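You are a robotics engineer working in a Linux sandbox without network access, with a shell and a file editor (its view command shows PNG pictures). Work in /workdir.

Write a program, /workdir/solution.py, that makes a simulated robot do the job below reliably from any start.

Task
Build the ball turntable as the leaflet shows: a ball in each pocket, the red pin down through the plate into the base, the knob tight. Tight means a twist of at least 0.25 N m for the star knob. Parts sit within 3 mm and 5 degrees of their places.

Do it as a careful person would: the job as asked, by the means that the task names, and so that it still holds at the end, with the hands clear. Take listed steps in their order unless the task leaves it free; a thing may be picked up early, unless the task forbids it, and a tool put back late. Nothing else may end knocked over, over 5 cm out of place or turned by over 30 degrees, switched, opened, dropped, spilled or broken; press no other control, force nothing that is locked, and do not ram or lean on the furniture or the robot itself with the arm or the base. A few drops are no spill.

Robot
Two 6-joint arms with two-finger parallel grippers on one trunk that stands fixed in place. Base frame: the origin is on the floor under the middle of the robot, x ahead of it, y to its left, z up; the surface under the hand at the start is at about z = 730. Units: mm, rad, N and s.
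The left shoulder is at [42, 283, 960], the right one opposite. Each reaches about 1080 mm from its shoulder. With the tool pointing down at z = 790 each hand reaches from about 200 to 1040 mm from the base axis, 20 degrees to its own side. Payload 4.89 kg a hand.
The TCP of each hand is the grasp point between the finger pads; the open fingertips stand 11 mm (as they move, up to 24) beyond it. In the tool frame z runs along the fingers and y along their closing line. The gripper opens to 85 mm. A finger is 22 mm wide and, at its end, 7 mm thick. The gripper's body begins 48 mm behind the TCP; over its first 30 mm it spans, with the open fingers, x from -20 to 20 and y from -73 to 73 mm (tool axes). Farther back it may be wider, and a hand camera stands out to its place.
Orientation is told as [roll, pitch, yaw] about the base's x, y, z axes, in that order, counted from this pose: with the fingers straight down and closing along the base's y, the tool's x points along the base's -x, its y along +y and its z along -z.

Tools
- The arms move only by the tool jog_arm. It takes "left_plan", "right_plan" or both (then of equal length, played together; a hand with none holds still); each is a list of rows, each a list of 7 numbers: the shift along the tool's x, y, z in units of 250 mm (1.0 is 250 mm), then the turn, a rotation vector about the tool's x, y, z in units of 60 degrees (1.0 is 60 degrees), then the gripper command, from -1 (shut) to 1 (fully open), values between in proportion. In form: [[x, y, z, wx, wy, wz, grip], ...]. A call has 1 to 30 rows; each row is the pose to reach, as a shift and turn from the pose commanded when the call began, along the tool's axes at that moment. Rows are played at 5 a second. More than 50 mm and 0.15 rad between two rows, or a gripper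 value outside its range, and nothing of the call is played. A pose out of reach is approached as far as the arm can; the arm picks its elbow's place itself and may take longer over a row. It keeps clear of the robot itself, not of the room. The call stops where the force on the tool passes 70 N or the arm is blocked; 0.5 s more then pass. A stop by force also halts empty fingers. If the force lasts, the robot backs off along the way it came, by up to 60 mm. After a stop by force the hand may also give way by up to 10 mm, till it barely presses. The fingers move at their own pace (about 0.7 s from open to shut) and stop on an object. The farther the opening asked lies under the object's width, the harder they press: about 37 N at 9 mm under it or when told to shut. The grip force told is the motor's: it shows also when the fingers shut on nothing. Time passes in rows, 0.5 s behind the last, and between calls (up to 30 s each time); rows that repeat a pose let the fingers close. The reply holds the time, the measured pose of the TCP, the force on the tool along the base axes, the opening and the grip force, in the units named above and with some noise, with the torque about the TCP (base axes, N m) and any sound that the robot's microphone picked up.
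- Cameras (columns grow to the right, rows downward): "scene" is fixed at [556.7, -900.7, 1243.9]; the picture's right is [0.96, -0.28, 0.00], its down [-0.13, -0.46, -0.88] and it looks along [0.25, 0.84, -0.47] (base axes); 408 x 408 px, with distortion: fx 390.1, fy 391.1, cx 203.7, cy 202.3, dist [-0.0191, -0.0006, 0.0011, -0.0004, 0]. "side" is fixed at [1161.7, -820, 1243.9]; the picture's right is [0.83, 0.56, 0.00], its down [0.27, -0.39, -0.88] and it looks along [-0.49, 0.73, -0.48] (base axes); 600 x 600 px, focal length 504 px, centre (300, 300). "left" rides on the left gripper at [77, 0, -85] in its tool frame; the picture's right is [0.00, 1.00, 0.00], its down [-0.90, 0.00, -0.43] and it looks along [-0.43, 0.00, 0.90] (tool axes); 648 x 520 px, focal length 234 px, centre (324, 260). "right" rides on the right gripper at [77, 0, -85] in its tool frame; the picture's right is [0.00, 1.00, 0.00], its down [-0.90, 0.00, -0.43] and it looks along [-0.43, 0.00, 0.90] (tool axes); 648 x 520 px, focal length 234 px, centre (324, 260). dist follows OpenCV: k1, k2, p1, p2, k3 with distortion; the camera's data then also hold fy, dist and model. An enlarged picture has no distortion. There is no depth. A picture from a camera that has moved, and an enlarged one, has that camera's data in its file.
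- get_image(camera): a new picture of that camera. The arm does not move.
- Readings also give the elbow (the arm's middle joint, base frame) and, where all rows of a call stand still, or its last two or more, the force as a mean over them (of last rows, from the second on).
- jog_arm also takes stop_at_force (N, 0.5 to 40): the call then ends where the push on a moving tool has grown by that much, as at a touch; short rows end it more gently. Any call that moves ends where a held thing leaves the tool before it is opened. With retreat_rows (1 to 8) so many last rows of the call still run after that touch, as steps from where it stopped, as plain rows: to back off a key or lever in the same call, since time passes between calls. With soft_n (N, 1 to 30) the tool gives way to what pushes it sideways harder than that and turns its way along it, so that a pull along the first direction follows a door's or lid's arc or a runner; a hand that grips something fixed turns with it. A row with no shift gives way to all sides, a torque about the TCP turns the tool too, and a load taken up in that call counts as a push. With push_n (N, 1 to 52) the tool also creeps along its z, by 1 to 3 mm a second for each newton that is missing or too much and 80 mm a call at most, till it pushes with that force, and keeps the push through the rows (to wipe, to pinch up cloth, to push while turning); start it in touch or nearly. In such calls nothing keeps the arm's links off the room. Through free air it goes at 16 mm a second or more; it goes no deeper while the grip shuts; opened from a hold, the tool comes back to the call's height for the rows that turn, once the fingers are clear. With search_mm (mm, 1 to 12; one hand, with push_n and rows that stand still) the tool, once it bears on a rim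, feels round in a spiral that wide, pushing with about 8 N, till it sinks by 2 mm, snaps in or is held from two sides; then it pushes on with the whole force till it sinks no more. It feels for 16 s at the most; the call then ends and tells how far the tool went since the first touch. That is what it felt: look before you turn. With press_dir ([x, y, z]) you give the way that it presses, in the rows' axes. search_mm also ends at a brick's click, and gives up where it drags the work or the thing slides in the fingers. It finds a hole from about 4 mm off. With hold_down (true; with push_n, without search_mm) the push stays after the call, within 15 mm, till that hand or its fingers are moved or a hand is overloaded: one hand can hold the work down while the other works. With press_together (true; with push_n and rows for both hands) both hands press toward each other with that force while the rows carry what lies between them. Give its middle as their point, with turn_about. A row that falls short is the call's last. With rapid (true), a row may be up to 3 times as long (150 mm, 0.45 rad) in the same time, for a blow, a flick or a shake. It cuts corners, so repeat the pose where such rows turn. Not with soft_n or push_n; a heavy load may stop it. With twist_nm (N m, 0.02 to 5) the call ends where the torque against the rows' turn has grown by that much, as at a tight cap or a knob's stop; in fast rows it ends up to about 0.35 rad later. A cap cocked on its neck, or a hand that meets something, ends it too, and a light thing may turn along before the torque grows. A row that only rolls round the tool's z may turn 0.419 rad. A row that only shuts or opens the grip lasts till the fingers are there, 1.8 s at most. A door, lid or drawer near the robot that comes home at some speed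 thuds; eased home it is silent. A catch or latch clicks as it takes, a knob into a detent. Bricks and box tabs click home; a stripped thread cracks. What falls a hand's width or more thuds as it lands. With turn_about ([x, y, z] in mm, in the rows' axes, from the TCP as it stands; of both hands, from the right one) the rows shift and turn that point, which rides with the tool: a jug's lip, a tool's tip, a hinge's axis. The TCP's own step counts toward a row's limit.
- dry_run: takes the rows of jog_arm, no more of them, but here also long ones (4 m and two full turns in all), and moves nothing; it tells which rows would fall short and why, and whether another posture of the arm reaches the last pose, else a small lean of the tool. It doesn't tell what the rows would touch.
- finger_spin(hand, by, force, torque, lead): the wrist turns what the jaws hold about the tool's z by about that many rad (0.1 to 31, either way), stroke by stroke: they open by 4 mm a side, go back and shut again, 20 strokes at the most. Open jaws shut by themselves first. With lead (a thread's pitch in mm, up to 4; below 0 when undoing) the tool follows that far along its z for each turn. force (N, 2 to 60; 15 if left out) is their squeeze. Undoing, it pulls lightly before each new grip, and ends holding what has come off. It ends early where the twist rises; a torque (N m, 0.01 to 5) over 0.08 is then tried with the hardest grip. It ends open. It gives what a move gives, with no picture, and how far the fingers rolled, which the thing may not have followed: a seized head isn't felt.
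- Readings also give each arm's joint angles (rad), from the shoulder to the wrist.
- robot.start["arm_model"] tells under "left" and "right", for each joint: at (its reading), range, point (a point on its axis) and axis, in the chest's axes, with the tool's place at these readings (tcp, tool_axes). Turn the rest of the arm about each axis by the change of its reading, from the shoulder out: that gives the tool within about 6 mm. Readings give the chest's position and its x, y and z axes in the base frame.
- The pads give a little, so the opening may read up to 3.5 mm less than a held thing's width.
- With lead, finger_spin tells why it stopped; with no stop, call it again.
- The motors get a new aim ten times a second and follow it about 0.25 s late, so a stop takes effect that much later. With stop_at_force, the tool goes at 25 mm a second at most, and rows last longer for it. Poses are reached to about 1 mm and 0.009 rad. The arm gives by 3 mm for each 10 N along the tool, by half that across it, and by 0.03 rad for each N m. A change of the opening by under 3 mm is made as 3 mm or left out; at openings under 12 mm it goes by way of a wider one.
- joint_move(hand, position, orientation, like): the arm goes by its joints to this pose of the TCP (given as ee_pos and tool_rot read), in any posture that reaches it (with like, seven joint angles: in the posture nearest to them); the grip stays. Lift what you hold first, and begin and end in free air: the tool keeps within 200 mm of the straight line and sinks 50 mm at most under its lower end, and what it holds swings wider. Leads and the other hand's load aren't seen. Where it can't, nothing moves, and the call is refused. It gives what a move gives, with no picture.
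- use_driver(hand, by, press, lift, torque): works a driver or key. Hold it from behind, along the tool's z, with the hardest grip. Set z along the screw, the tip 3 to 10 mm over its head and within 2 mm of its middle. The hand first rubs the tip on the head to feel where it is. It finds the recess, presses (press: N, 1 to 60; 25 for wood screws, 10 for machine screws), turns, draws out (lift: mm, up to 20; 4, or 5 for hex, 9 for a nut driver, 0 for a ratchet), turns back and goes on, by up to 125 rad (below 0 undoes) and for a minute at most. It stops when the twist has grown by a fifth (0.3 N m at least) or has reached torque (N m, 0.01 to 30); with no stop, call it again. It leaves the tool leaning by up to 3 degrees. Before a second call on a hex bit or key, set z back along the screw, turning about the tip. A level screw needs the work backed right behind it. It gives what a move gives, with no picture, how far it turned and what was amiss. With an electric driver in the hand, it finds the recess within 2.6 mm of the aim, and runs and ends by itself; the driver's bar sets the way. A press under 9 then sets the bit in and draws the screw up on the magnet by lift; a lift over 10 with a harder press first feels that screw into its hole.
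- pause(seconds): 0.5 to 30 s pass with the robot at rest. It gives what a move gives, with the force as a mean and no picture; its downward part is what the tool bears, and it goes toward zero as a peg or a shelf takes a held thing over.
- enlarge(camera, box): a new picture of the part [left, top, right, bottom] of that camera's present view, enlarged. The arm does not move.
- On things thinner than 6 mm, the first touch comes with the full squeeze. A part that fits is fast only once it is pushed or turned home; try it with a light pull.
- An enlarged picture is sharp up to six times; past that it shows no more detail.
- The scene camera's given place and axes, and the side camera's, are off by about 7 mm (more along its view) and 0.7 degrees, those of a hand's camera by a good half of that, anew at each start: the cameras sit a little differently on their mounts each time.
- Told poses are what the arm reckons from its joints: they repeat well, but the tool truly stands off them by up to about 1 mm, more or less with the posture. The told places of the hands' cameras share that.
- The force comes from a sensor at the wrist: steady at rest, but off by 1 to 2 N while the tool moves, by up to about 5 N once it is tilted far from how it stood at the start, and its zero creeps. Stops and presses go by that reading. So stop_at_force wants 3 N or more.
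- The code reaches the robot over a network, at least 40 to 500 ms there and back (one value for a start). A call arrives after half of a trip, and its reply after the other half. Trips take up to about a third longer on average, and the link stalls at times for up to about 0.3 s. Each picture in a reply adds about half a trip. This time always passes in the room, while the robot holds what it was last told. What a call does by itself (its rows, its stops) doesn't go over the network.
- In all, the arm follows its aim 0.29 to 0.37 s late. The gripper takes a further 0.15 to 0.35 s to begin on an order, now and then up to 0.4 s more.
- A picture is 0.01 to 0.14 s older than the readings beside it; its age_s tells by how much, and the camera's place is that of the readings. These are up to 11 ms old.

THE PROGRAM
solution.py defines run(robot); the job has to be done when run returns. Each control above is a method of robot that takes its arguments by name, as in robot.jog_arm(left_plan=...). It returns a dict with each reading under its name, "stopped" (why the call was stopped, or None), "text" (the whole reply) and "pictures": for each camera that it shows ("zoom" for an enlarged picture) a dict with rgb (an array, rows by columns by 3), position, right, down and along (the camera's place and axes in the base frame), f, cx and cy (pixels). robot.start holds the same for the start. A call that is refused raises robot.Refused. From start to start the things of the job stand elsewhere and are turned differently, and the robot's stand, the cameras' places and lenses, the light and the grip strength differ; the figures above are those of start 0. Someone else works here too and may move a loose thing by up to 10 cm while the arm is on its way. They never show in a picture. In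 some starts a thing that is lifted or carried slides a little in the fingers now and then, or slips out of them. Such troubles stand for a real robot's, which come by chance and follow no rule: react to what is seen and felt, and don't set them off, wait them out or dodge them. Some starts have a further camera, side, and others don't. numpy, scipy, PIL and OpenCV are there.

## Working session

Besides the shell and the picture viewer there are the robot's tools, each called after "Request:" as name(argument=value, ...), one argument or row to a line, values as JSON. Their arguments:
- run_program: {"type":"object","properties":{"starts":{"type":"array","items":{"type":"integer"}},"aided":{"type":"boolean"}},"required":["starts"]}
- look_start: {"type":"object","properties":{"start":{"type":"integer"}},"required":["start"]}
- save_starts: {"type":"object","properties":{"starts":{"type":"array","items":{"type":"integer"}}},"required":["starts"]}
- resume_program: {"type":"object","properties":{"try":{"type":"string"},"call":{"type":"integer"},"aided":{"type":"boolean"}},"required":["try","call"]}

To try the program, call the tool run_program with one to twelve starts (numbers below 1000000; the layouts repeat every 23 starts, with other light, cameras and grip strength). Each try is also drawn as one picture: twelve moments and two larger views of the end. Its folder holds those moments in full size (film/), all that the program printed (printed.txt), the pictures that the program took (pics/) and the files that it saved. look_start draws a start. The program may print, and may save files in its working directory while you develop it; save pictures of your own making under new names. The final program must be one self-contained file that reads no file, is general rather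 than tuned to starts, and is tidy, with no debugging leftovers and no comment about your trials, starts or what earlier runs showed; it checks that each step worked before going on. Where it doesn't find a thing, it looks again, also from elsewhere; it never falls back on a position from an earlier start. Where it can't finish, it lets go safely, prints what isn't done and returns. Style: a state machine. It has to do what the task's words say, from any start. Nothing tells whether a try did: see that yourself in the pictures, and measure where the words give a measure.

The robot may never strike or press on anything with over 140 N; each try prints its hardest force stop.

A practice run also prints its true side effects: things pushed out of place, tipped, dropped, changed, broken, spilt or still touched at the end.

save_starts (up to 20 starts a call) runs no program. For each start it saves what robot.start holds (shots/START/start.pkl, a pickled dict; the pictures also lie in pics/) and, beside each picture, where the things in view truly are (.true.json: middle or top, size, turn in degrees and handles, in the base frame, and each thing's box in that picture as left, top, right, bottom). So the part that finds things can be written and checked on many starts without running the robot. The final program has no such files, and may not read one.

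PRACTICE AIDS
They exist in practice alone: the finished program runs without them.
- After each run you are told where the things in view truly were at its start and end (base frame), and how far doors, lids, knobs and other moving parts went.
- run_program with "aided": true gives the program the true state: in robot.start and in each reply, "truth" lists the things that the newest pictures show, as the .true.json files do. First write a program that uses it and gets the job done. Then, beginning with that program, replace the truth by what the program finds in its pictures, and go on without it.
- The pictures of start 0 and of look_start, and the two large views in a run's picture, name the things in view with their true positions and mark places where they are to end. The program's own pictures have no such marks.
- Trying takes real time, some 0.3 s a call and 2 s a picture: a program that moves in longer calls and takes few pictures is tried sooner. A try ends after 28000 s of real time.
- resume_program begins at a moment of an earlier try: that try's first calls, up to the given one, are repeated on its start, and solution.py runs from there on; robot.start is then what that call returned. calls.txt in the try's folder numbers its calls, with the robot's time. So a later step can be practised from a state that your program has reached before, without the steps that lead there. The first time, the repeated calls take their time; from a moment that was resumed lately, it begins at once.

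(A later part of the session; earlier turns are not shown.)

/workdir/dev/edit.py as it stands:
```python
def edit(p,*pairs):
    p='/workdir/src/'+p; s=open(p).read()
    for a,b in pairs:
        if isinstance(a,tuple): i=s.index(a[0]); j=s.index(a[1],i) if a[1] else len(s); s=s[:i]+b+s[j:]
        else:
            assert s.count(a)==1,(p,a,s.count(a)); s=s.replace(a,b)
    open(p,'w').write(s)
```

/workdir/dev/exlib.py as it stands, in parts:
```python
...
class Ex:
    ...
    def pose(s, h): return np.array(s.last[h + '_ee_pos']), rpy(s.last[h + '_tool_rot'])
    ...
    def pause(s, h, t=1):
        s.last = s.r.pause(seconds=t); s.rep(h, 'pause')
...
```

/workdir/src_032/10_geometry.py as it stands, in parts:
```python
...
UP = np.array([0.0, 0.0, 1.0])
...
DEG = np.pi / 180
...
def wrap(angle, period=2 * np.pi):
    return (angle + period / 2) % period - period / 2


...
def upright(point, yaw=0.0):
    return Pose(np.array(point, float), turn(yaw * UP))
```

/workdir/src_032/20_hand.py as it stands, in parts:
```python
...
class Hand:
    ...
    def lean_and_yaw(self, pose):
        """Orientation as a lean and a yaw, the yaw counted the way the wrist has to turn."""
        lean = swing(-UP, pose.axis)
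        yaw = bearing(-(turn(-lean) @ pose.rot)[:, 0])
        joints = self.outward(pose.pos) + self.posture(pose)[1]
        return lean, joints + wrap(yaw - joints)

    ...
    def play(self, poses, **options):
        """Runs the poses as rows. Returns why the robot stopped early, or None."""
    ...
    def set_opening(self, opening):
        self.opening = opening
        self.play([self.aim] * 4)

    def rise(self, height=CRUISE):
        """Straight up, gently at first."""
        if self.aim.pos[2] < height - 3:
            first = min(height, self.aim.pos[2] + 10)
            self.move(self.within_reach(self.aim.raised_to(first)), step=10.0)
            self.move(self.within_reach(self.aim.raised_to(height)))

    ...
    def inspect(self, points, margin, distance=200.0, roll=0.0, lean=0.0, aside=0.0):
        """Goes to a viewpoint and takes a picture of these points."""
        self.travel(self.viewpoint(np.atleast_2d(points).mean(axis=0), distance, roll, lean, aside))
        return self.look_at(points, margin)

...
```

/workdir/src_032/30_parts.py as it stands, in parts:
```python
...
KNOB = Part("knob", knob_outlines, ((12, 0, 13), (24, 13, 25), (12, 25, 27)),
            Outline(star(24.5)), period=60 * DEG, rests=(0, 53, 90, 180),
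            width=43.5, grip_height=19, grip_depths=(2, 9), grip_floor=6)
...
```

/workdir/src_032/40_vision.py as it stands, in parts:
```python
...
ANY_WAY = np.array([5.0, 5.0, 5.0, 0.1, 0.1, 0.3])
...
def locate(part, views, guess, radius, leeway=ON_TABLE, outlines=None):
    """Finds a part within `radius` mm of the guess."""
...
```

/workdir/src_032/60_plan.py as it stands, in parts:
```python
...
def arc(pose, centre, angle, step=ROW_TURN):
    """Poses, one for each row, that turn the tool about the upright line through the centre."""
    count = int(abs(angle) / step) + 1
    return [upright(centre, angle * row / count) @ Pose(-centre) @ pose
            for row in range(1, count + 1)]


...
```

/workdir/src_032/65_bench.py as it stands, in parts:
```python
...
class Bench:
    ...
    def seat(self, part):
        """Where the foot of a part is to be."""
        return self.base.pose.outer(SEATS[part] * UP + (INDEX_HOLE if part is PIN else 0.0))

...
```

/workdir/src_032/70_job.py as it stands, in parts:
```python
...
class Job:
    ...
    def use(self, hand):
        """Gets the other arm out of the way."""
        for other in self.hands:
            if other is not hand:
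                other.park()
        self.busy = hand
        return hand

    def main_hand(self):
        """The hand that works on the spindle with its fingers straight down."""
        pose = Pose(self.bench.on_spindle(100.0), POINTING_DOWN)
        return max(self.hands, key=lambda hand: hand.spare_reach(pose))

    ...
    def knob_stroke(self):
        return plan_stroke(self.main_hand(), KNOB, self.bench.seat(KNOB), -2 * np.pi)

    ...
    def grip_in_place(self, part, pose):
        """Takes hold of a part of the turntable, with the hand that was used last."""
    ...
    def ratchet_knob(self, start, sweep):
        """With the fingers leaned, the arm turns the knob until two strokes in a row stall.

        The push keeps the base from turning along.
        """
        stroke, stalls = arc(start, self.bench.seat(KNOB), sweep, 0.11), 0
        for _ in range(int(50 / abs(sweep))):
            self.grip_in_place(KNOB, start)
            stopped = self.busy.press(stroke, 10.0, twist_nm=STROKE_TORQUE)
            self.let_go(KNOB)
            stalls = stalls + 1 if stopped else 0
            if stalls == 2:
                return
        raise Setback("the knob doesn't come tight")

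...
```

```bash
cd /workdir && cat dev/x_tq.py dev/resume.py dev/hook.py dev/inj.py; ls runs | tail -20; grep STATE runs/032_start38/log.txt | tail -8
```

```text
def EXPERIMENT(job, r, say):
    bench, hand = job.bench, job.use(job.main_hand())
    point = bench.seat(KNOB) + (10 + fingertip(KNOB.width)) * UP
    v = [hand.inspect(point - 20 * UP, 40, 200.0, roll) for roll in (-0.5, 0.5)]
    k = locate(KNOB, v, upright(bench.seat(KNOB)), 4.0, ANY_WAY)
    yaw = hand.outward(point); yaw += wrap(k.pose.yaw + 15 * DEG - yaw, 30 * DEG)
    job.grip_in_place(hand, KNOB, Pose(point, tool_rotation(yaw)))
    def tq():
        rep = r.pause(seconds=0.6); t = [(x['name'][-5:], x['yaw'], x['centre'][2]) for x in (r.truth or []) if 'ball' not in x['name']]
        return rep[hand.name + '_moment'][2], rep[hand.name + '_width'], rep[hand.name + '_tool_rot'][2]
    builtins.print('zero', tq())
    for i in range(14):
        hand.play([hand.aim @ upright(np.zeros(3), 0.03)] * 2)
        builtins.print('on', i, tq())
    hand.set_opening(60); hand.rise(870)
# usage: resume.py RUN N [STATE] [extra.py]  -> builds solution.py that resumes from the snapshot at call N
import sys,pickle,base64,subprocess
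f=open(f'/workdir/runs/{sys.argv[1]}/snap.pkl','rb'); S=None
while True:
    try: d=pickle.load(f)
    except Exception: break
    if d['n']==int(sys.argv[2]): S=S or d
print(S['state'])
extra=[a for a in sys.argv[3:] if a.endswith('.py')]; st=[a for a in sys.argv[3:] if not a.endswith('.py')]
open('/workdir/dev/snap_.py','w').write(f"SNAP='{base64.b64encode(S['z']).decode()}'\nSTATE={(st or [None])[0]!r}\n")
subprocess.run(['/workdir/build.sh','dev/snap_.py',*extra,'dev/hook.py'])
NAMES=dict(base='turntable base',cage='ball cage',plate='turntable plate',ball='steel ball',pin='index pin',washer='thrust washer',knob='star knob')
np.set_printoptions(suppress=True, precision=1, linewidth=200)
import sys, base64, builtins, traceback
PARTS = {p.name: p for p in (BASE, CAGE, PLATE, BALL, PIN, WASHER, KNOB)}
def flat(x, job):
    if isinstance(x, Part): return ('Part', x.name)
    if isinstance(x, Hand): return ('Hand', x.name)
    if isinstance(x, (Pose, Thing, Load, Bench)): return (type(x).__name__, {k: flat(v, job) for k, v in vars(x).items()})
    if isinstance(x, dict): return ('dict', [(flat(k, job), flat(v, job)) for k, v in x.items()])
    if isinstance(x, (list, set)): return (type(x).__name__, [flat(v, job) for v in x])
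    if callable(x): return ('state', x.__name__)
    return ('v', x)
def unflat(x, job):
    k, v = x
    if k == 'Part': return PARTS[v]
    if k == 'Hand': return [h for h in job.hands if h.name == v][0]
    if k == 'dict': return {unflat(a, job): unflat(b, job) for a, b in v}
    if k in ('list', 'set'): return getattr(builtins, k)(unflat(a, job) for a in v)
    if k == 'state': return getattr(job, v, None)
    if k == 'v': return v
    o = object.__new__(globals()[k]); o.__dict__.update({a: unflat(b, job) for a, b in v.items()}); return o
def run(robot):
    r = Recorder(robot); S = pickle.loads(zlib.decompress(base64.b64decode(SNAP))) if 'SNAP' in globals() else None
    if S: r.start = S['start']; r.n = S['n']
    pickle.dump(dict({k: v for k, v in r.start.items() if k != 'pictures'}, focals={n: r.start['pictures'][n]['f'] for n in ('left', 'right')}), r.f)
    job = Job(r); r.hands = job.hands; r.job = job
    def say(*a): print('#', *a, file=r.log, flush=True)
    r.say = say
    def true(thing):
        c = [t for t in (r.truth or []) if t['name'] == NAMES[thing.part.name]]
        t = min(c, key=lambda t: length(np.array(t['centre']) - thing.middle)) if c else None
        return t and (np.array(t['centre']) - thing.middle, t['tilt'], t['yaw'])
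    def tilt(p): return round(np.degrees(np.arccos(min(1, p.axis[2]))), 1)
    g = globals(); loc, see, look = locate, Load.see, Hand.look
    def locate2(part, views, guess, radius, *a, **k):
        t = loc(part, views, guess, radius, *a, **k); who = sys._getframe(1).f_code.co_name
        if who not in ('find', '<listcomp>'): say('seen', who, part.name, t.pose.pos, 'moved', t.pose.pos - guess.pos, 'sup', round(t.support, 2), 'tilt', tilt(t.pose), 'truth-', true(t))
        return t
    def see2(self, *a):
        old = self.thing; res = see(self, *a)
        say('held', self.part.name, 'fit-exp', self.thing.middle - old.middle, 'tilt', tilt(old.pose), tilt(self.thing.pose), 'truth-exp', true(old))
        return res
    def tagged(self, box):
        f = sys._getframe(1); names = []
        while f and len(names) < 4:
            if f.f_code.co_name not in ('look_at', 'run', '<module>', '<listcomp>', 'inspect', 'see2', 'wrapped'): names.append(f.f_code.co_name)
            f = f.f_back
        r.tag = '<'.join(n for n in names if not n.startswith('_')); return look(self, box)
    g['locate'], Load.see, Hand.look = locate2, see2, tagged
    def printed(*a): say('PRINT', *a)
    g['print'] = lambda *a, **k: builtins.print(*a, **k) if k else printed(*a)
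    snaps = open('snap.pkl', 'wb')
    start = dict({k: v for k, v in r.start.items() if k != 'truth'}, pictures={n: dict(rgb=np.broadcast_to(np.uint8(0), (520, 648, 1)), f=r.start['pictures'][n]['f']) for n in ('left', 'right')})
    def wrap_state(name):
        f = getattr(Job, name)
        def wrapped(self):
            say('STATE', name, r.n)
            pickle.dump(dict(n=r.n, state=name, z=zlib.compress(pickle.dumps(dict(n=r.n, state=name, start=start, job={k: flat(v, job) for k, v in vars(job).items() if k not in ('robot', 'hands', 'overview')},
                hands=[{k: flat(v, job) for k, v in vars(h).items() if k != 'robot'} for h in job.hands])))), snaps); snaps.flush()
            try: return f(self)
            finally:
                if name == 'search': say('loose', [(t.part.name, [int(x) for x in t.pose.pos], round(float(t.support), 2), tilt(t.pose)) for t in job.bench.loose])
        wrapped.__name__ = name; setattr(Job, name, wrapped)
    for name in ('survey', 'search', 'take', 'nudge', 'set_down', 'fit_disc', 'fit_ball', 'count_balls', 'line_up_holes', 'fit_pin', 'fit_washer', 'start_knob', 'tighten', 'straighten_pin', 'recover', 'give_up', 'finish'):
        if hasattr(Job, name): wrap_state(name)
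    if S:
        vars(job).update({k: unflat(v, job) for k, v in S['job'].items()})
        for h, d in zip(job.hands, S['hands']): vars(h).update({k: unflat(v, job) for k, v in d.items()})
        first = getattr(job, globals().get('STATE') or S['state'])
        def once(): del job.survey; return first
        job.survey = once
    r.inject = g.get('INJECT')
    if 'EXPERIMENT' in g: return EXPERIMENT(job, r, say)
    job.run()
    say('END', [(t['name'].split()[-1], t['centre'], t['yaw'], t['tilt']) for t in (r.truth or [])])
RNG = {}
def INJECT(r, load, rows, kw):
    if 'r' not in RNG:
        g = RNG['r'] = np.random.default_rng(int(abs(r.start['left_ee_pos'][0] * 100)))
        RNG['todo'] = {'ball': int(g.integers(0, 8)), 'pin': 0, 'washer': 0, 'knob': 0}
        if g.random() < .6: RNG['todo']['plate'] = 0
        r.say('PRINT todo', RNG['todo'])
    name = load.part.name
    if len(rows) >= 7 and not getattr(load, 'hit', 0) and name in RNG['todo']:
        load.hit = 1; RNG['todo'][name] -= 1
        if RNG['todo'][name] >= 0: return
        del RNG['todo'][name]
        k = int(RNG['r'].integers(min(3, len(rows) - 5), len(rows) - 3))
        for row in rows[k:k + 4]: row[6] = 2 * (load.part.width + 7) / 85 - 1
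        r.say('PRINT INJECT', load.part.name, k, len(rows), load.thing.middle)
024_start123
025_start126
026_start138
027_start126
028_start126
029_start126
030_start12
030_start13
030_start14
030_start15
030_start16
030_start17
030_start18
030_start19
030_start20
030_start21
030_start22
032_start35
032_start38
032_start43
# STATE set_down 293
# STATE survey 300
# STATE search 328
# STATE take 328
# STATE start_knob 336
# STATE tighten 348
# STATE straighten_pin 487
# STATE finish 501
```

```bash
cd /workdir && grep -n "STATE\|PRINT" runs/032_start38/log.txt | tail -22; awk '/STATE start_knob/{c++} c==1' runs/032_start38/log.txt | head -30 | cut -c1-260; tail -3 runs/032_start38/log.txt | cut -c1-900
```

```text
217:# STATE take 163
227:# STATE fit_ball 170
238:# STATE take 178
248:# STATE fit_ball 185
260:# STATE count_balls 193
268:# STATE take 198
278:# STATE fit_disc 205
296:# STATE line_up_holes 218
344:# STATE take 245
355:# STATE fit_pin 253
373:# STATE take 267
383:# STATE fit_washer 274
400:# STATE take 286
410:# STATE set_down 293
419:# STATE survey 300
449:# STATE search 328
451:# STATE take 328
462:# STATE start_knob 336
478:# STATE tighten 348
621:# STATE straighten_pin 487
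640:# STATE finish 501
642:# PRINT The turntable is built.
# STATE start_knob 336
337 618.5  {'left': 13} [896.9, 5.7, 850.2] [-0.002, -0.351, 0.609] F [-0.1, 1.6, -0.7] M [-0.2, 0.0, -0.07] w 43.2 37.5 
338 enlarge see<start_knob [671s]
# held knob fit-exp [-1.5 -0.7  2.2] tilt 0.1 0.2 truth-exp (array([-0.2,  1.2,  0.3]), 0, 140.0)
339 enlarge look_past<start_knob [672s]
# seen see_turntable base [900.2   7.1 730. ] moved [-0.5  0.2  0. ] sup 0.7 tilt 0.0 truth- (array([-0.2,  0.9,  0. ]), 0, -90.0)
340 621.0  {'left': 3, 'stop_at_force': 8.0} [896.5, 5.9, 837.8] [0.0, -0.352, 0.609] F [-0.5, 0.6, -0.1] M [-0.2, 0.01, -0.08] w 43.2 37.7 stopped in row 3 (left hand): the force on the tool changed by as much as was asked; the commanded pose now lies on the 
341 622.5  {'left': 3} [896.5, 5.9, 837.8] [0.0, -0.352, 0.609] F [0.0, 1.1, -0.1] M [-0.21, 0.03, -0.06] w 43.2 37.8 
342 624.0  {'left': 9, 'stop_at_force': 4.0} [896.5, 5.9, 837.8] [0.0, -0.352, 0.609] F [0.3, 1.8, 0.1] M [-0.25, -0.01, -0.1] w 43.2 38.0 stopped in row 4 (left hand): the force on the tool changed by as much as was asked; the commanded pose now lies on the r
343 627.8  {'left': 15, 'push_n': 4.0, 'press_dir': [0.34477586583326303, 1.3877787807814457e-17, 0.9386850389448655]} [899.3, 12.1, 836.9] [0.002, -0.353, -1.485] F [3.3, -0.9, 3.1] M [-0.02, -0.04, 0.1] w 43.2 37.4 
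# SLID knob [ 1.9  1.2 18.2] -> [ 3.8 -0.2 18.2] [900.0, 8.0, 818.0] tilt 0
344 629.3  {'left': 3} [899.3, 12.1, 836.9] [0.002, -0.353, -1.487] F [3.9, -0.4, 0.3] M [-0.06, 0.11, 0.04] w 43.2 38.0 
345 630.7  {'left': 3} [899.3, 12.1, 836.9] [0.002, -0.353, -1.487] F [3.8, -0.9, 0.4] M [0.0, 0.1, 0.05] w 43.2 37.4 
346 633.2  {'left': 4} [899.4, 12.1, 837.0] [0.002, -0.353, -1.487] F [-0.4, 0.3, -0.2] M [-0.08, -0.08, 0.03] w 53.3 0.1 
347 634.6  {'left': 3} [899.4, 12.2, 847.3] [0.002, -0.353, -1.487] F [-0.3, -0.2, -0.4] M [-0.01, -0.08, 0.04] w 53.3 0.0 
348 635.9  {'left': 2} [898.8, 12.2, 892.7] [0.002, -0.353, -1.487] F [-0.2, 0.5, -0.2] M [-0.07, -0.07, 0.01] w 53.3 0.0 
# STATE tighten 348
349 640.8  {'left': 20} [896.1, 5.5, 862.3] [0.021, -0.323, 0.625] F [0.2, 0.9, 0.3] M [-0.13, 0.06, -0.05] w 78.5 0.1 
350 642.0  {'left': 2} [896.2, 5.8, 860.8] [0.004, -0.346, 0.733] F [0.0, 1.1, -1.1] M [-0.11, -0.03, -0.04] w 78.5 0.2 
351 644.5  {'left': 8, 'stop_at_force': 5.0} [895.9, 5.9, 829.3] [0.004, -0.346, 0.733] F [0.2, 2.0, 0.3] M [-0.25, 0.06, -0.07] w 78.5 0.1 
352 646.7  {'left': 4} [896.4, 5.0, 829.8] [0.0, -0.346, 0.733] F [1.7, -1.4, 1.1] M [-0.13, 0.06, -0.04] w 44.3 37.8 
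353 651.5  {'left': 20, 'push_n': 10.0, 'press_dir': [0.34119707421561846, -0.0005376848407106207, 0.9399916315806828], 'twist_nm': 0.4} [898.7, 12.7, 828.8] [0.003, -0.352, -1.356] F [-0.7, -1.9, 8.9] M [-0.04, -0.01, 0.11] w 44.3 37.4 
354 654.0  {'left': 4} [898.7, 12.7, 828.9] [0.003, -0.352, -1.356] F [-0.7, 0.7, -0.5] M [-0.14, -0.13, 0.05] w 53.6 0.0 
355 655.5  {'left': 3} [898.7, 13.4, 832.1] [0.003, -0.352, -1.356] F [0.0, 0.2, -0.3] M [-0.05, -0.02, 0.02] w 53.6 0.0 
356 656.9  {'left': 3} [897.9, 13.3, 884.4] [0.003, -0.352, -1.356] F [-0.3, 0.2, 0.3] M [-0.03, -0.08, 0.04] w 53.6 0.1 
357 661.7  {'left': 20} [896.7, 4.8, 860.7] [0.002, -0.351, 0.728] F [-0.5, 1.4, 0.2] M [-0.2, -0.04, -0.08] w 77.8 0.0 
358 662.8  {'left': 1} [896.9, 5.9, 860.7] [0.002, -0.351, 0.735] F [0.0, 1.4, -0.3] M [-0.18, 0.01, -0.07] w 77.8 0.0 
359 665.2  {'left': 8, 'stop_at_force': 5.0} [896.2, 5.4, 829.2] [0.003, -0.351, 0.735] F [-0.6, 2.0, -0.3] M [-0.26, -0.08, -0.08] w 77.8 0.0 
360 667.4  {'left': 4} [896.5, 5.0, 829.5] [0.002, -0.351, 0.735] F [-0.4, 1.5, -0.5] M [-0.21, -0.1, -0.09] w 44.3 37.8 
361 672.3  {'left': 20, 'push_n': 10.0, 'press_dir': [0.3427467958880586, -0.0009394456471398926, 0.9394273528859726], 'twist_nm': 0.4} [898.9, 12.6, 828.9] [0.002, -0.351, -1.363] F [-2.3, -0.7, 8.6] M [0.05, -0.28, 0.13] w 44.3 37.5 
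502 1017.9  {'left': 14} [518.9, 440.8, 1011.3] [0.0, -0.002, -0.002] F [-0.4, 0.7, 0.0] M [-0.11, -0.07, 0.0] w 85.3 0.1 
# PRINT The turntable is built.
# END [('cage', [899.0, 8.0, 759.0], -82.0, 0), ('ball', [875.0, -25.0, 759.0], -122.0, 35), ('ball', [859.0, 2.0, 759.0], 80.0, 53), ('ball', [923.0, 40.0, 759.0], -6.0, 64), ('ball', [933.0, -17.0, 759.0], -28.0, 28), ('ball', [894.0, 48.0, 759.0], 65.0, 50), ('ball', [940.0, 14.0, 759.0], 7.0, 55), ('ball', [867.0, 32.0, 759.0], 101.0, 46), ('ball', [906.0, -33.0, 759.0], -65.0, 49), ('plate', [900.0, 7.0, 781.0], -90.0, 0), ('washer', [900.0, 7.0, 795.0], 95.0, 0), ('pin', [835.0, 8.0, 769.0], -169.0, 0), ('knob', [900.0, 8.0, 810.0], -40.0, 0)]
```

```bash
cd /workdir && cat src/40_vision.py; cat dev/rec.py
```

```text
# ---------------------------------------------------------------------------- seeing

ON_TABLE = np.array([5.0, 5.0, 0.0, 0.0, 0.0, 0.3])     # leeway of a fit: shifts, then turns
ANY_HEIGHT = np.array([20.0, 20.0, 20.0, 0.0, 0.0, 0.0])
ANY_WAY = np.array([5.0, 5.0, 5.0, 0.1, 0.1, 0.3])


def sample(image, pixels, outside=np.nan):
    """The image at these pixel positions, which may have any shape."""
    flat = np.clip(pixels, -9, 9999).astype(np.float32).reshape(-1, 2)
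    rows = np.resize(flat, (-(-len(flat) // 1024), 1024, 2))
    values = cv2.remap(image, rows, None, cv2.INTER_LINEAR, borderValue=(outside,) * 3)
    values = values.reshape(rows.size // 2, -1)[:len(flat)]
    return values.reshape(pixels.shape[:-1] + image.shape[2:])


class View:
    """A picture from a hand camera, and where it was taken from."""

    def __init__(self, hand, picture):
        self.hand = hand
        self.told = Pose(np.array(picture["position"]),
                         np.array([picture["right"], picture["down"], picture["along"]]).T)
        self.focal = picture["f"]
        self.centre = np.array([picture["cx"], picture["cy"]]) - 0.5
        self.rgb = cv2.GaussianBlur(picture["rgb"].astype(np.float32), (0, 0), 1.0)
        self.correct(hand.mount_error, hand.frame_error)
        self.clear = np.ones(self.rgb.shape[:2], np.float32)
        for corners in box_corners(*gripper_boxes(hand.width))[:-2]:
            self.paint(self.clear, hand.pose.outer(corners))

    def correct(self, mount_error, frame_error):
        mount = Pose(mount_error[:3], turn(mount_error[3:] / 1000))
        self.camera = self.told.shifted(-frame_error) @ mount

    def paint(self, mask, corners):
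        """Zeroes the mask where it shows the convex body with these corners."""
        if self.camera.inner(corners)[:, 2].min() > 0:
            pixels = np.clip(self.project(corners), -9999, 9999).astype(np.int32)
            cv2.fillConvexPoly(mask, cv2.convexHull(pixels), 0.0)

    def hide(self, thing):
        """Leaves out of account what the thing covers."""
        for radius, bottom, top in thing.part.profile:
            rims = np.vstack([circle(radius + 1, bottom - 0.5), circle(radius + 1, top + 0.5)])
            self.paint(self.clear, thing.pose.outer(rims))

    def project(self, points):
        seen = self.camera.inner(points)
        return self.centre + self.focal * seen[..., :2] / np.maximum(seen[..., 2:], 1.0)

    def scale(self, point):
        """Pixels for each mm at that point."""
        return self.focal / max(self.camera.inner(point)[2], 1.0)

    def shows(self, points):
        return sample(self.clear, self.project(points), 0.0) > 0.99

    def colours(self, points):
        """Logarithms of red, green and blue where these points appear; nan where they don't."""
        colours = np.log(sample(self.rgb, self.project(points)) + 10)
        return np.where(self.shows(points)[..., None], colours, np.nan)

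    def trace(self, outlines, pose):
        """The outlines of a part at a pose: points, inward normals in the picture, contrasts."""
        pieces = []
        for line in outlines(pose.inner(self.camera.pos)):
            pixels = self.project(pose.outer(line.points))
            tangents = np.roll(pixels, -1, axis=0) - np.roll(pixels, 1, axis=0)
            normals = unit(tangents[:, ::-1] * [1, -1])
            normals *= np.sign(np.sum(normals * (pixels.mean(axis=0) - pixels)))
            contrast = np.zeros(3) if line.contrast is None else line.contrast
            contrasts = np.tile(contrast, (len(pixels), 1))
            keep = np.broadcast_to(line.shown, len(pixels))
            pieces.append((line.points[keep], normals[keep], contrasts[keep]))
        return [np.concatenate(column) for column in zip(*pieces)]

    def edges(self, outlines, pose, reach):
        """Looks for the edge within `reach` mm of each visible point of the outlines."""
        points, normals, contrasts = self.trace(outlines, pose)
        visible = self.shows(pose.outer(points))
        points, normals, contrasts = points[visible], normals[visible], contrasts[visible]
        if not len(points):
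            return Edges(self, points, normals, normals, np.zeros(0, bool))
        pixels = self.project(pose.outer(points))
        span = int(max(5, reach * self.scale(pose.pos))) + 2
        steps = np.arange(-span, span + 1.0)
        profiles = sample(self.rgb, pixels[:, None] + steps[:, None] * normals[:, None])
        slopes = np.nan_to_num(rise(profiles[:, 2:] - profiles[:, :-2], contrasts[:, None]))
        slopes -= ndimage.uniform_filter1d(np.maximum(slopes, 0), 13, axis=1, mode="nearest")
        best = np.argmax(slopes * (1 - 0.6 * (steps[1:-1] / span) ** 2), axis=1)
        rows, peak = np.arange(len(points)), np.clip(best, 1, slopes.shape[1] - 2)
        before, at, after = (slopes[rows, peak + k] for k in (-1, 0, 1))
        offset = 0.5 * (before - after) / np.minimum(before - 2 * at + after, -1e-6)
        found = (peak == best) & (np.abs(offset) < 1) & (at > 1.2)
        places = pixels + (steps[peak + 1] + np.clip(offset, -1, 1))[:, None] * normals
        return Edges(self, points, places, normals, found)


def rise(differences, contrasts):
    """How much colour differences go the way of their contrasts (either way, for none)."""
    return np.where(contrasts.any(axis=-1), np.sum(differences * contrasts, axis=-1),
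                    length(differences) / np.sqrt(3))


@dataclass
class Edges:
    """Points on a part, and where one picture shows the edges that belong to them."""
    view: View
    points: np.ndarray
    places: np.ndarray
    normals: np.ndarray
    found: np.ndarray

    def misses(self, pose):
        """In pixels."""
        off = self.view.project(pose.outer(self.points)) - self.places
        return np.sum(off * self.normals, axis=1)[self.found]

    def hits(self, pose):
        """How many edges lie on the outlines, give or take the error of this one view."""
        misses, normals = self.misses(pose), self.normals[self.found]
        scale = self.view.scale(pose.pos)
        shift = robust_solve(lambda shift: misses + normals @ shift, np.zeros(2),
                             np.full(2, 0.02 * scale), 0.3 * scale)
        shift *= min(1.0, 0.8 * scale / max(length(shift), 1e-6))
        return np.sum(np.abs(misses + normals @ shift) < 0.5 + 0.3 * scale)


def robust_solve(residuals, start, leeway, tolerance):
    """Least squares that ignores outliers and keeps near the start; no leeway, no change."""
    free = np.flatnonzero(leeway)
    values = np.array(start, float)
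    for _ in range(5):
        now = residuals(values)
        nudges = np.eye(len(values))[free] * leeway * 1e-3
        slopes = np.stack([(residuals(values + nudge) - now) / 1e-3 for nudge in nudges], axis=1)
        weighted = slopes.T / (1 + (now / tolerance) ** 2) / (1 + tolerance ** 2)
        pull = (values - start)[free] / leeway[free]
        values[free] -= leeway[free] * np.linalg.solve(weighted @ slopes + np.eye(len(free)),
                                                       weighted @ now + pull)
    return values


def fit(outlines, views, guess, leeway=ON_TABLE, reach=3.0, axes=np.eye(3), pivot=0.0):
    """Moves the outlines onto the edges in the views; returns the pose and its support.

    The leeway counts along and about `axes`; turns are about the point `pivot` mm up the part.
    """
    def moved(values):
        rot = turn(axes @ values[3:]) @ guess.rot
        return Pose(guess.pos + axes @ values[:3] + pivot * (guess.axis - rot[:, 2]), rot)

    values, edges = np.zeros(6), []
    for width in (reach, reach, (reach + 1) / 2, 1.0):
        edges = [view.edges(outlines, moved(values), width) for view in views]
        tolerance = max(0.5, width * np.mean([view.scale(guess.pos) for view in views]) / 6)
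        values = robust_solve(lambda v: np.concatenate([e.misses(moved(v)) for e in edges]),
                              values, leeway, tolerance)
    pose = moved(values)
    edges = [view.edges(outlines, pose, 2.0) for view in views]
    return pose, sum(e.hits(pose) for e in edges) / max(20, sum(len(e.points) for e in edges))


def grid(radius, step, heights=(0.0,)):
    ticks = np.arange(-radius, radius + step / 2, step)
    return np.stack(np.meshgrid(ticks, ticks, heights), axis=-1).reshape(-1, 3)


def best_guesses(outlines, views, poses, shifts, step):
    """The poses, the best first, each at the shift where its outlines part the most colours."""
    guesses = []
    for pose in poses:
        score, count = np.zeros(len(shifts)), 0
        for view in views:
            points, normals, contrasts = view.trace(outlines, pose)
            pixels = view.project(pose.outer(points) + shifts[:, None])
            across = normals * max(1.5, 0.7 * step * view.scale(pose.pos))
            inside, outside = (np.log(sample(view.rgb, pixels + side * across) + 10)
                               for side in (1, -1))
            votes = np.nan_to_num(np.tanh(rise(inside - outside, contrasts) / 0.15))
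            score += np.sum(votes * sample(view.clear, pixels, 0.0), axis=1)
            count += len(points)
        guesses.append((score.max() / count, pose.shifted(shifts[score.argmax()])))
    return [pose for _, pose in sorted(guesses, key=lambda guess: -guess[0])]


def spins(part, step):
    """Turns about a part's axis that make its outlines differ."""
    return [turn(angle * UP) for angle in np.arange(0, part.period or step, step) - part.period / 2]


def locate(part, views, guess, radius, leeway=ON_TABLE, outlines=None):
    """Finds a part within `radius` mm of the guess."""
    if part is BALL:
        return locate_ball(views, guess, radius)
    outlines, step = outlines or part.outlines, max(1.5, radius / 8)
    poses = [Pose(guess.pos, guess.rot @ spin) for spin in spins(part, 5 * DEG)]
    rough = best_guesses(outlines, views, poses, grid(radius, step), step)[0]
    return Thing(part, *fit(outlines, views, rough, leeway, reach=1.3 * step))


def doubled(vectors):
    """Plane vectors with their angles doubled, so that opposite ones agree."""
    x, y = vectors[..., 0], vectors[..., 1]
    return np.stack([x * x - y * y, 2 * x * y], axis=-1)


def fine_slopes(view, point):
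    """The picture's slopes without its shading; the faintest true edge has about length 1."""
    image = np.log(view.rgb @ BRIGHT + 10).astype(np.float32)
    fine = max(0.6, 0.15 * view.scale(point))
    image = cv2.GaussianBlur(image, (0, 0), fine) - cv2.GaussianBlur(image, (0, 0), 3 * fine)
    return (np.dstack(np.gradient(image)[::-1]) * fine / 0.004).astype(np.float32)


def edge_directions(view, point):
    slopes = fine_slopes(view, point)
    directions = doubled(slopes) * (view.clear / (length(slopes) ** 2 + 1))[..., None]
    return cv2.GaussianBlur(directions, (0, 0), 0.9 * view.scale(point))


def roundness(view, centres):
    """For each of these centres, how much of a ball's faint outline the view shows round it."""
    middle = centres.mean(axis=0)
    ring = ball_outlines(view.camera.pos - middle + BALL_RADIUS * UP)[0].points - BALL_RADIUS * UP
    pixels = view.project(middle + ring)
    along = unit(np.roll(pixels, -1, axis=0) - np.roll(pixels, 1, axis=0))
    pixels = view.project(centres[:, None] + ring)
    slope = sample(fine_slopes(view, middle), pixels, 0.0)
    across, along = (np.sum(slope * way, axis=-1) for way in (along[:, ::-1] * [1, -1], along))
    across = ndimage.uniform_filter1d(across, 3, axis=1, mode="wrap")
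    votes = (across ** 2 - along ** 2) / (across ** 2 + along ** 2 + 1)
    return np.mean(votes * sample(view.clear, pixels, 0.0), axis=1)


def locate_ball(views, guess, radius, heights=(0.0,)):
    """Finds a ball within `radius` mm of the guess, and at one of these heights over it."""
    centre = guess.pos + BALL_RADIUS * UP
    step = max(0.4, 1.2 / np.mean([view.scale(centre) for view in views]))
    for _ in range(2):
        centres = centre + grid(radius, step, heights)
        scores = np.mean([roundness(view, centres) for view in views], axis=0)
        centre, radius, step, heights = centres[scores.argmax()], step, step / 4, (0.0,)
    return Thing(BALL, upright(centre - BALL_RADIUS * UP), scores.max())


def red_mark(views, pose, mark):
    """The pose of a disc, turned so that its x axis points at its red mark; or None."""
    angles = np.arange(0, 360, 0.25) * DEG
    places = np.array([radius * heading(angles) + z * UP for radius, z in mark])
    redness = []
    for view in views:
        shown = facing(places[0], pose.inner(view.camera.pos)) | (mark is not SIDE_MARK)
        redness.extend(np.where(shown, view.colours(pose.outer(places)) @ RED, np.nan))
    redness = np.ma.masked_invalid(np.clip(redness, 0.1, 0.7)).mean(axis=0).filled(np.nan)
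    redness = np.nan_to_num(redness - np.fmax(np.roll(redness, 16), np.roll(redness, -16)))
    peak = ndimage.uniform_filter1d(redness, 9, mode="wrap").argmax()
    if redness[peak] < 0.15:
        return None
    offsets = wrap(angles - angles[peak])
    weights = np.maximum(redness, 0) * (np.abs(offsets) < 3 * DEG)
    return pose @ upright(np.zeros(3), angles[peak] + np.average(offsets, weights=weights))


def calibrate(hand, views, guess):
    """The camera's mounting error and the base's pose, from views of the base; or None."""
    leeway = np.array([4.0, 4.0, 8.0, 8.0, 8.0, 8.0, 20.0, 20.0, 20.0])

    def seen_alone(view):
        pose = best_guesses(base_outlines, [view], [guess], grid(25.0, 2.5), 2.5)[0]
        for reach in (6.0, 2.0):
            pose = fit(base_outlines, [view], pose, ANY_HEIGHT, reach)[0]
        return view.edges(base_outlines, pose, 1.0)

    def base_at(values):
        for view in views:
            view.correct(values[:6], hand.frame_error)
        return guess.shifted(values[6:])

    def misses(values):
        base = base_at(values)
        return np.concatenate([e.misses(base) for e in edges])

    values = np.append(hand.mount_error, np.zeros(3))
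    edges = [seen_alone(view) for view in views]
    for tolerance in (30.0, 3.0, 0.5):
        values = robust_solve(misses, values, leeway, tolerance)
    for _ in range(2):
        base = base_at(values)
        edges = [view.edges(base_outlines, base, 1.0) for view in views]
        values = robust_solve(misses, values, leeway, 0.4)
    base = base_at(values)
    if min(e.hits(base) / max(100, len(e.points)) for e in edges) < 0.55:
        return None
    return values[:6], base




# ======== development hooks ========
import pickle, time, os, zlib
class Recorder:
    inject = None
    def __init__(s, robot):
        s.r = robot; s.start = robot.start; s.Refused = robot.Refused; s.n = 0; s.last = robot.start; s.tag = ''; s.h = 'right'
        s.log = open('log.txt', 'w'); s.f = open('data.pkl', 'wb'); s.truth = robot.start.get('truth'); s.t0 = time.time(); s.known = {}; s.rel = None
    def watch(s):
        load = s.job.load; held = None
        if load:
            c = [t for t in s.truth if t['name'] == NAMES[load.part.name]]
            h = load.hand; tool = Pose(np.array(s.last[h.name + '_ee_pos']) - h.frame_error, Rotation.from_euler('xyz', s.last[h.name + '_tool_rot']).as_matrix() @ POINTING_DOWN)
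            if c:
                held = min(c, key=lambda t: length(t['centre'] - tool.pos)); rel = tool.inner(np.array(held['centre']))
                if s.rel is not None and s.rel[0] is load and length(rel - s.rel[1]) > 1.8: s.say('SLID', load.part.name, s.rel[1], '->', rel, held['centre'], 'tilt', held['tilt']); s.rel = None
                if s.rel is None or s.rel[0] is not load: s.rel = (load, rel)
        for t in s.truth:
            c = np.array(t['centre']); old = s.known.setdefault(t['name'], [])
            if not old or min(length(c - o) for o in old) > 3:
                if t is not held and len(old) >= (8 if 'steel' in t['name'] else 1): s.say('MOVED', t['name'], t['centre'], t['yaw'], t['tilt'], 'last', old[-1] if 'steel' not in t['name'] else '')
                old.append(c)
    def __getattr__(s, name):
        def call(**kw):
            load = s.job.load
            if name == 'jog_arm' and load and s.inject and load.hand.name + '_plan' in kw: s.inject(s, load, kw[load.hand.name + '_plan'], kw)
            r = getattr(s.r, name)(**kw); s.n += 1
            if r.get('truth') is not None: s.truth = r['truth']
            opts = {k.replace('_plan', ''): (len(v) if k.endswith('plan') else v) for k, v in kw.items()}
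            if 't' in r:
                s.last = r
                h = s.h = kw.get('hand') or ('left' if 'left_plan' in kw else 'right' if 'right_plan' in kw else s.h)
                extra = [l for l in r['text'].split('\n') if not l.startswith(('t:', 'left_', 'right_', 'chest', 'left joints', 'right joints', 'stopped'))]
                print(s.n, r['t'], name.replace('jog_arm', ''), opts, r[h + '_ee_pos'], r[h + '_tool_rot'], 'F', r[h + '_ft_force'], 'M', r[h + '_moment'], 'w', r[h + '_width'], r[h + '_grip_force'], r['stopped'] or '', *[e for e in extra if e != r['stopped']], file=s.log, flush=True)
            else:
                print(s.n, name, s.tag, f'[{time.time() - s.t0:.0f}s]', file=s.log, flush=True)
            if r.get('truth') is not None: s.watch()
            load = s.job.load
            for k, p in (r.get('pictures') or {}).items():
                p = dict(p); p['png'] = cv2.imencode('.png', p.pop('rgb'))[1]
                pickle.dump(dict(n=s.n, tag=s.tag, camera=kw.get('camera'), pic=p, truth=r.get('truth'), last={k: v for k, v in s.last.items() if k not in ('pictures', 'truth', 'text')},
                                 err={h.name: (h.mount_error, h.frame_error) for h in s.hands}, load=load and (load.part.name, load.held.pos.copy(), load.held.rot.copy())), s.f); s.f.flush()
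            return r
        return call
```

```bash
cd /workdir && cat dev/edit.py && python3 - <<'E'
import sys; sys.path.insert(0,'dev')
from edit import edit
edit('70_job.py',("stalls = stalls + 1 if stopped else 0","stalls = stalls + 1 if \"torque\" in (stopped or \"\") else 0"))
E
cat > dev/x_tq2.py <<'E'
def EXPERIMENT(job, r, say):
    bench, hand = job.bench, job.use(job.main_hand())
    start, sweep = job.knob_stroke()
    centre = bench.seat(KNOB)
    v = [hand.inspect(centre + 15 * UP, 40, 200.0, roll) for roll in (-0.5, 0.5)]
    k = locate(KNOB, v, upright(centre), 4.0, ANY_WAY)
    rows = arc(start, centre, sweep, 0.01)
    mid = min(rows[len(rows)//2-30:len(rows)//2+30], key=lambda p: abs(wrap(hand.lean_and_yaw(p)[1] - k.pose.yaw - 15 * DEG, 30 * DEG)))
    job.grip_in_place(KNOB, mid)
    def tq():
        rep = r.pause(seconds=0.6)
        arm = (np.array(rep[hand.name + '_ee_pos']) - hand.frame_error - centre) / 1000
        m = np.array(rep[hand.name + '_moment']) + np.cross(arm, rep[hand.name + '_ft_force'])
        return round(m[2], 3), rep[hand.name + '_width'], rep[hand.name + '_tool_rot'][2], rep[hand.name + '_ft_force']
    builtins.print('zero', tq())
    for i in range(16):
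        hand.play(arc(hand.aim, centre, 0.02)[-1:] * 2)
        builtins.print('undo', i, tq())
    hand.set_opening(60); builtins.print('open', tq()); hand.rise(870)
E
python3 dev/resume.py 032_start38 487 dev/x_tq2.py; tail -5 runs/032_start38/calls.txt | cut -c1-200
```

```text
def edit(p,*pairs):
    p='/workdir/src/'+p; s=open(p).read()
    for a,b in pairs:
        if isinstance(a,tuple): i=s.index(a[0]); j=s.index(a[1],i) if a[1] else len(s); s=s[:i]+b+s[j:]
        else:
            assert s.count(a)==1,(p,a,s.count(a)); s=s.replace(a,b)
    open(p,'w').write(s)
straighten_pin
498 1011.6 s jog_arm
499 1011.8 s enlarge
500 1013.8 s jog_arm
501 1014.0 s enlarge
502 1017.9 s jog_arm
```

Request:
resume_program(
  try="032_start38",
  call=487,
  aided=true,
)

```text
start 38: the program ran to its end; ended at 1055 s after 44 calls; force stops 0; side effects: none; picture: runs/033_start38/film.png
truly, at the start (base frame, mm): ball cage middle [690.0, 171.0, 739.0], turned -2.0 degrees; steel ball middle [761.0, -49.0, 740.0], turned -8.0 degrees; steel ball middle [938.0, -225.0, 740.0], turned 111.0 degrees; steel ball middle [731.0, -266.0, 740.0], turned 59.0 degrees; steel ball middle [748.0, -9.0, 740.0], turned -32.0 degrees; steel ball middle [906.0, -312.0, 740.0], turned 79.0 degrees; steel ball middle [686.0, -166.0, 740.0], turned 119.0 degrees; steel ball middle [763.0, -310.0, 740.0], turned 164.0 degrees; steel ball middle [817.0, 113.0, 740.0], turned 28.0 degrees; turntable plate middle [941.0, 231.0, 742.0], turned 73.0 degrees; thrust washer middle [1002.0, -185.0, 748.0], turned 24.0 degrees; index pin middle [969.0, -112.0, 759.0], turned 158.0 degrees; star knob middle [843.0, -293.0, 743.0], turned 84.0 degrees; ball holder middle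 [820.0, -167.0, 735.0], turned -90.0 degrees; turntable base middle [900.0, 8.0, 768.0], turned -90.0 degrees
truly, at the end (base frame, mm): ball cage middle [900.0, 8.0, 759.0], turned -80.0 degrees; steel ball middle [876.0, -26.0, 759.0], turned -120.0 degrees; steel ball middle [860.0, 1.0, 759.0], turned 78.0 degrees; steel ball middle [922.0, 41.0, 759.0], turned 3.0 degrees; steel ball middle [934.0, -16.0, 759.0], turned -27.0 degrees; steel ball middle [892.0, 48.0, 759.0], turned 70.0 degrees; steel ball middle [940.0, 15.0, 759.0], turned 7.0 degrees; steel ball middle [867.0, 31.0, 759.0], turned 108.0 degrees; steel ball middle [907.0, -33.0, 759.0], turned -64.0 degrees; turntable plate middle [900.0, 8.0, 781.0], turned -86.0 degrees; thrust washer middle [900.0, 8.0, 795.0], turned 98.0 degrees; index pin middle [835.0, 4.0, 771.0], turned -169.0 degrees; star knob middle [900.0, 8.0, 810.0], turned -22.0 degrees; turntable base middle [900.0, 8.0, 768.0], turned -90.0 degrees; ball holder middle [820.0, -167.0, 735.0], turned -90.0 degrees; pin block middle [1014.0, -212.0, 745.0], turned -66.0 degrees
zero (np.float64(-0.034), 43.2, -0.433, [-1.7, -3.0, 0.9])
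undo 0 (np.float64(-0.095), 43.2, -0.416, [-1.8, -2.7, 0.4])
undo 1 (np.float64(-0.091), 43.2, -0.396, [0.4, 2.4, 0.4])
undo 2 (np.float64(0.043), 43.2, -0.375, [0.6, 1.3, 0.7])
undo 3 (np.float64(-0.005), 43.6, -0.36, [-0.6, 1.4, -0.1])
undo 4 (np.float64(-0.052), 43.6, -0.337, [-0.2, -1.7, 1.0])
undo 5 (np.float64(-0.137), 43.6, -0.318, [0.0, -3.0, 0.7])
undo 6 (np.float64(-0.203), 43.6, -0.293, [-3.1, 1.5, 0.1])
undo 7 (np.float64(-0.101), 43.6, -0.278, [-1.9, -4.0, 0.4])
undo 8 (np.float64(-0.111), 43.6, -0.255, [-0.9, 4.9, 0.1])
undo 9 (np.float64(-0.21), 43.6, -0.239, [-1.0, 2.6, 0.1])
undo 10 (np.float64(-0.17), 43.6, -0.215, [-2.6, 5.0, 0.4])
undo 11 (np.float64(-0.168), 43.6, -0.195, [-2.2, 4.4, -0.2])
undo 12 (np.float64(-0.208), 43.6, -0.173, [-2.9, -2.1, 0.4])
undo 13 (np.float64(-0.146), 43.6, -0.157, [-2.5, 3.7, 0.2])
undo 14 (np.float64(-0.092), 43.6, -0.133, [-0.1, 2.7, 0.2])
undo 15 (np.float64(-0.026), 43.6, -0.117, [-0.6, 1.3, 0.7])
open (np.float64(-0.014), 60.5, -0.111, [-0.5, 0.9, 0.6])
```

```bash
cd /workdir && sed -n 590,622p runs/032_start38/log.txt | sed 's/.press_dir.: \[[^]]*\]//' | cut -c1-420; cat runs/029_start126/printed.txt runs/028_start126/printed.txt
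```

```text
459 928.5  {'left': 3} [898.6, 13.5, 833.3] [0.0, -0.351, -1.358] F [-0.7, -1.0, 0.3] M [0.13, -0.1, 0.06] w 53.3 0.0 
460 929.9  {'left': 3} [898.3, 13.4, 884.4] [0.0, -0.351, -1.358] F [-1.1, 0.3, 0.3] M [-0.03, -0.17, 0.08] w 53.3 0.1 
461 934.9  {'left': 20} [896.2, 5.2, 860.9] [0.001, -0.355, 0.735] F [0.1, 1.7, 0.1] M [-0.24, 0.02, -0.08] w 77.0 0.0 
462 935.9  {'left': 1} [896.1, 5.2, 861.0] [0.003, -0.353, 0.731] F [0.3, 1.4, -0.2] M [-0.19, 0.03, -0.06] w 77.0 0.1 
463 938.3  {'left': 8, 'stop_at_force': 5.0} [896.2, 5.4, 829.1] [0.003, -0.353, 0.731] F [0.1, 1.6, 0.2] M [-0.22, 0.02, -0.04] w 77.0 0.1 
464 940.8  {'left': 4} [896.4, 5.0, 829.5] [0.002, -0.353, 0.731] F [0.3, 1.0, 0.7] M [-0.17, 0.02, -0.06] w 43.6 37.4 
465 945.6  {'left': 20, 'push_n': 10.0, , 'twist_nm': 0.4} [899.0, 12.7, 828.9] [0.002, -0.349, -1.361] F [-3.9, 1.5, 9.7] M [0.16, -0.25, 0.15] w 43.6 37.1 
# MOVED star knob [900.0, 8.0, 810.0] 25.0 0 last [900.   8. 814.]
466 948.1  {'left': 4} [898.9, 12.7, 829.0] [0.002, -0.349, -1.361] F [-0.9, -0.2, 0.4] M [0.01, -0.15, 0.08] w 53.3 0.1 
467 949.5  {'left': 3} [898.8, 12.8, 832.2] [0.002, -0.349, -1.361] F [-0.2, 0.2, 0.3] M [-0.03, -0.06, 0.03] w 53.3 0.2 
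468 950.9  {'left': 3} [898.6, 12.7, 884.7] [-0.006, -0.349, -1.36] F [-1.3, -0.4, 0.4] M [0.04, -0.19, 0.1] w 53.3 0.0 
469 955.8  {'left': 20} [896.7, 6.1, 860.9] [0.001, -0.353, 0.733] F [-0.6, 2.2, -0.6] M [-0.29, -0.08, -0.1] w 78.5 0.0 
470 956.8  {'left': 1} [896.6, 5.1, 860.9] [0.0, -0.353, 0.735] F [-0.5, 1.5, -0.2] M [-0.2, -0.06, -0.07] w 78.5 0.1 
471 959.2  {'left': 8, 'stop_at_force': 5.0} [896.0, 5.2, 828.9] [0.0, -0.352, 0.733] F [0.5, 1.4, -0.5] M [-0.17, 0.08, -0.04] w 78.5 0.0 
472 961.6  {'left': 4} [896.2, 4.7, 828.9] [-0.005, -0.349, 0.735] F [1.4, -1.3, 0.0] M [-0.2, 0.06, -0.06] w 43.6 35.9 
473 964.7  {'left': 20, 'push_n': 10.0, , 'twist_nm': 0.4} [894.9, 9.6, 828.6] [-0.005, -0.356, -0.232] F [-0.2, 0.8, 1.0] M [-0.38, -0.01, -0.25] w 43.6 36.4 stopped in row 10 (left hand): the torque grew by the amount asked; the commanded pose is now the measured one
474 966.7  {'left': 4} [894.9, 9.5, 828.6] [-0.003, -0.356, -0.222] F [-0.6, 0.7, 0.6] M [-0.07, -0.05, 0.01] w 53.3 0.0 
475 968.1  {'left': 3} [894.9, 9.4, 837.9] [-0.003, -0.356, -0.222] F [-0.1, 0.1, 0.4] M [0.0, 0.03, 0.02] w 53.3 0.1 
476 969.6  {'left': 3} [894.7, 9.1, 883.6] [-0.003, -0.356, -0.222] F [-0.6, 0.5, 0.0] M [-0.07, -0.08, -0.01] w 53.3 0.1 
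477 972.6  {'left': 11} [896.4, 5.6, 860.6] [0.0, -0.349, 0.735] F [0.3, 2.1, 0.2] M [-0.28, 0.07, -0.06] w 78.5 0.0 
478 975.1  {'left': 8, 'stop_at_force': 5.0} [896.4, 5.5, 828.9] [0.0, -0.349, 0.733] F [-0.7, 1.8, 0.4] M [-0.28, -0.06, -0.08] w 78.5 0.1 
479 977.5  {'left': 4} [896.5, 5.2, 829.3] [0.0, -0.349, 0.735] F [-1.0, 0.0, 0.1] M [-0.43, -0.11, -0.03] w 43.9 36.9 
480 978.9  {'left': 20, 'push_n': 10.0, , 'twist_nm': 0.4} [896.1, 5.7, 829.1] [0.002, -0.354, 0.576] F [-1.7, 2.3, 2.5] M [-0.34, -0.02, -0.11] w 43.6 37.2 stopped in row 3 (left hand): the torque grew by the amount asked; the commanded pose is now the measured one
481 982.2  {'left': 4} [896.1, 5.7, 829.1] [0.002, -0.355, 0.578] F [-1.1, 1.0, 0.7] M [-0.15, -0.11, -0.05] w 53.3 0.0 
482 983.6  {'left': 3} [896.3, 5.6, 839.0] [0.002, -0.355, 0.578] F [-0.4, 0.9, -0.8] M [-0.1, -0.07, -0.05] w 53.3 0.1 
483 985.1  {'left': 3} [896.3, 5.7, 883.9] [0.002, -0.355, 0.578] F [0.0, 1.6, -0.1] M [-0.22, 0.02, -0.07] w 53.3 0.0 
484 988.5  {'left': 13} [886.5, 11.5, 910.4] [0.077, -0.138, -0.819] F [0.0, 0.6, 0.2] M [-0.09, 0.01, 0.01] w 53.3 0.1 
485 enlarge seated<tighten [1312s]
486 991.5  {'left': 9} [887.1, 14.0, 910.4] [-0.073, -0.136, 0.195] F [0.1, 1.3, -0.4] M [-0.22, -0.02, -0.03] w 53.3 0.1 
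487 enlarge seated<tighten [1315s]
# seen see_seated knob [900.2   6.9 796.9] moved [-0.1 -0.2 -0.1] sup 0.75 tilt 0.2 truth- (array([-0.2,  1.1, -0.4]), 0, -40.0)
# STATE straighten_pin 487
488 994.5  {'left': 8} [833.1, 29.8, 851.5] [-0.007, -0.58, -0.311] F [-1.5, 1.3, 1.1] M [-0.12, -0.06, 0.02] w 85.3 0.1 
zero (0.19, 43.2, -0.131)
on 0 (0.2, 43.2, -0.157)
on 1 (0.04, 43.6, -0.187)
on 2 (0.28, 43.6, -0.211)
on 3 (0.77, 43.6, -0.236)
on 4 (0.53, 44.0, -0.265)
on 5 (0.38, 44.0, -0.295)
on 6 (0.44, 44.0, -0.323)
on 7 (0.47, 44.0, -0.354)
on 8 (0.38, 44.4, -0.384)
on 9 (0.36, 44.4, -0.414)
on 10 (0.53, 44.4, -0.447)
on 11 (0.54, 44.8, -0.478)
on 12 (0.5, 44.8, -0.506)
on 13 (0.71, 44.8, -0.539)
zero (-0.04, 43.2, -0.127)
undo 0 (0.0, 43.6, -0.106)
undo 1 (-0.31, 43.6, -0.075)
undo 2 (-0.34, 43.6, -0.045)
undo 3 (-0.33, 43.6, -0.016)
undo 4 (-0.02, 43.6, 0.012)
undo 5 (-0.34, 43.6, 0.042)
undo 6 (-0.24, 43.6, 0.07)
undo 7 (-0.26, 43.6, 0.097)
undo 8 (-0.38, 43.6, 0.132)
undo 9 (-0.14, 43.6, 0.161)
undo 10 (-0.14, 43.6, 0.189)
undo 11 (-0.29, 43.6, 0.225)
undo 12 (-0.25, 43.6, 0.253)
undo 13 (-0.23, 43.6, 0.283)
undo 14 (-0.16, 43.6, 0.313)
undo 15 (-0.22, 43.6, 0.342)
```

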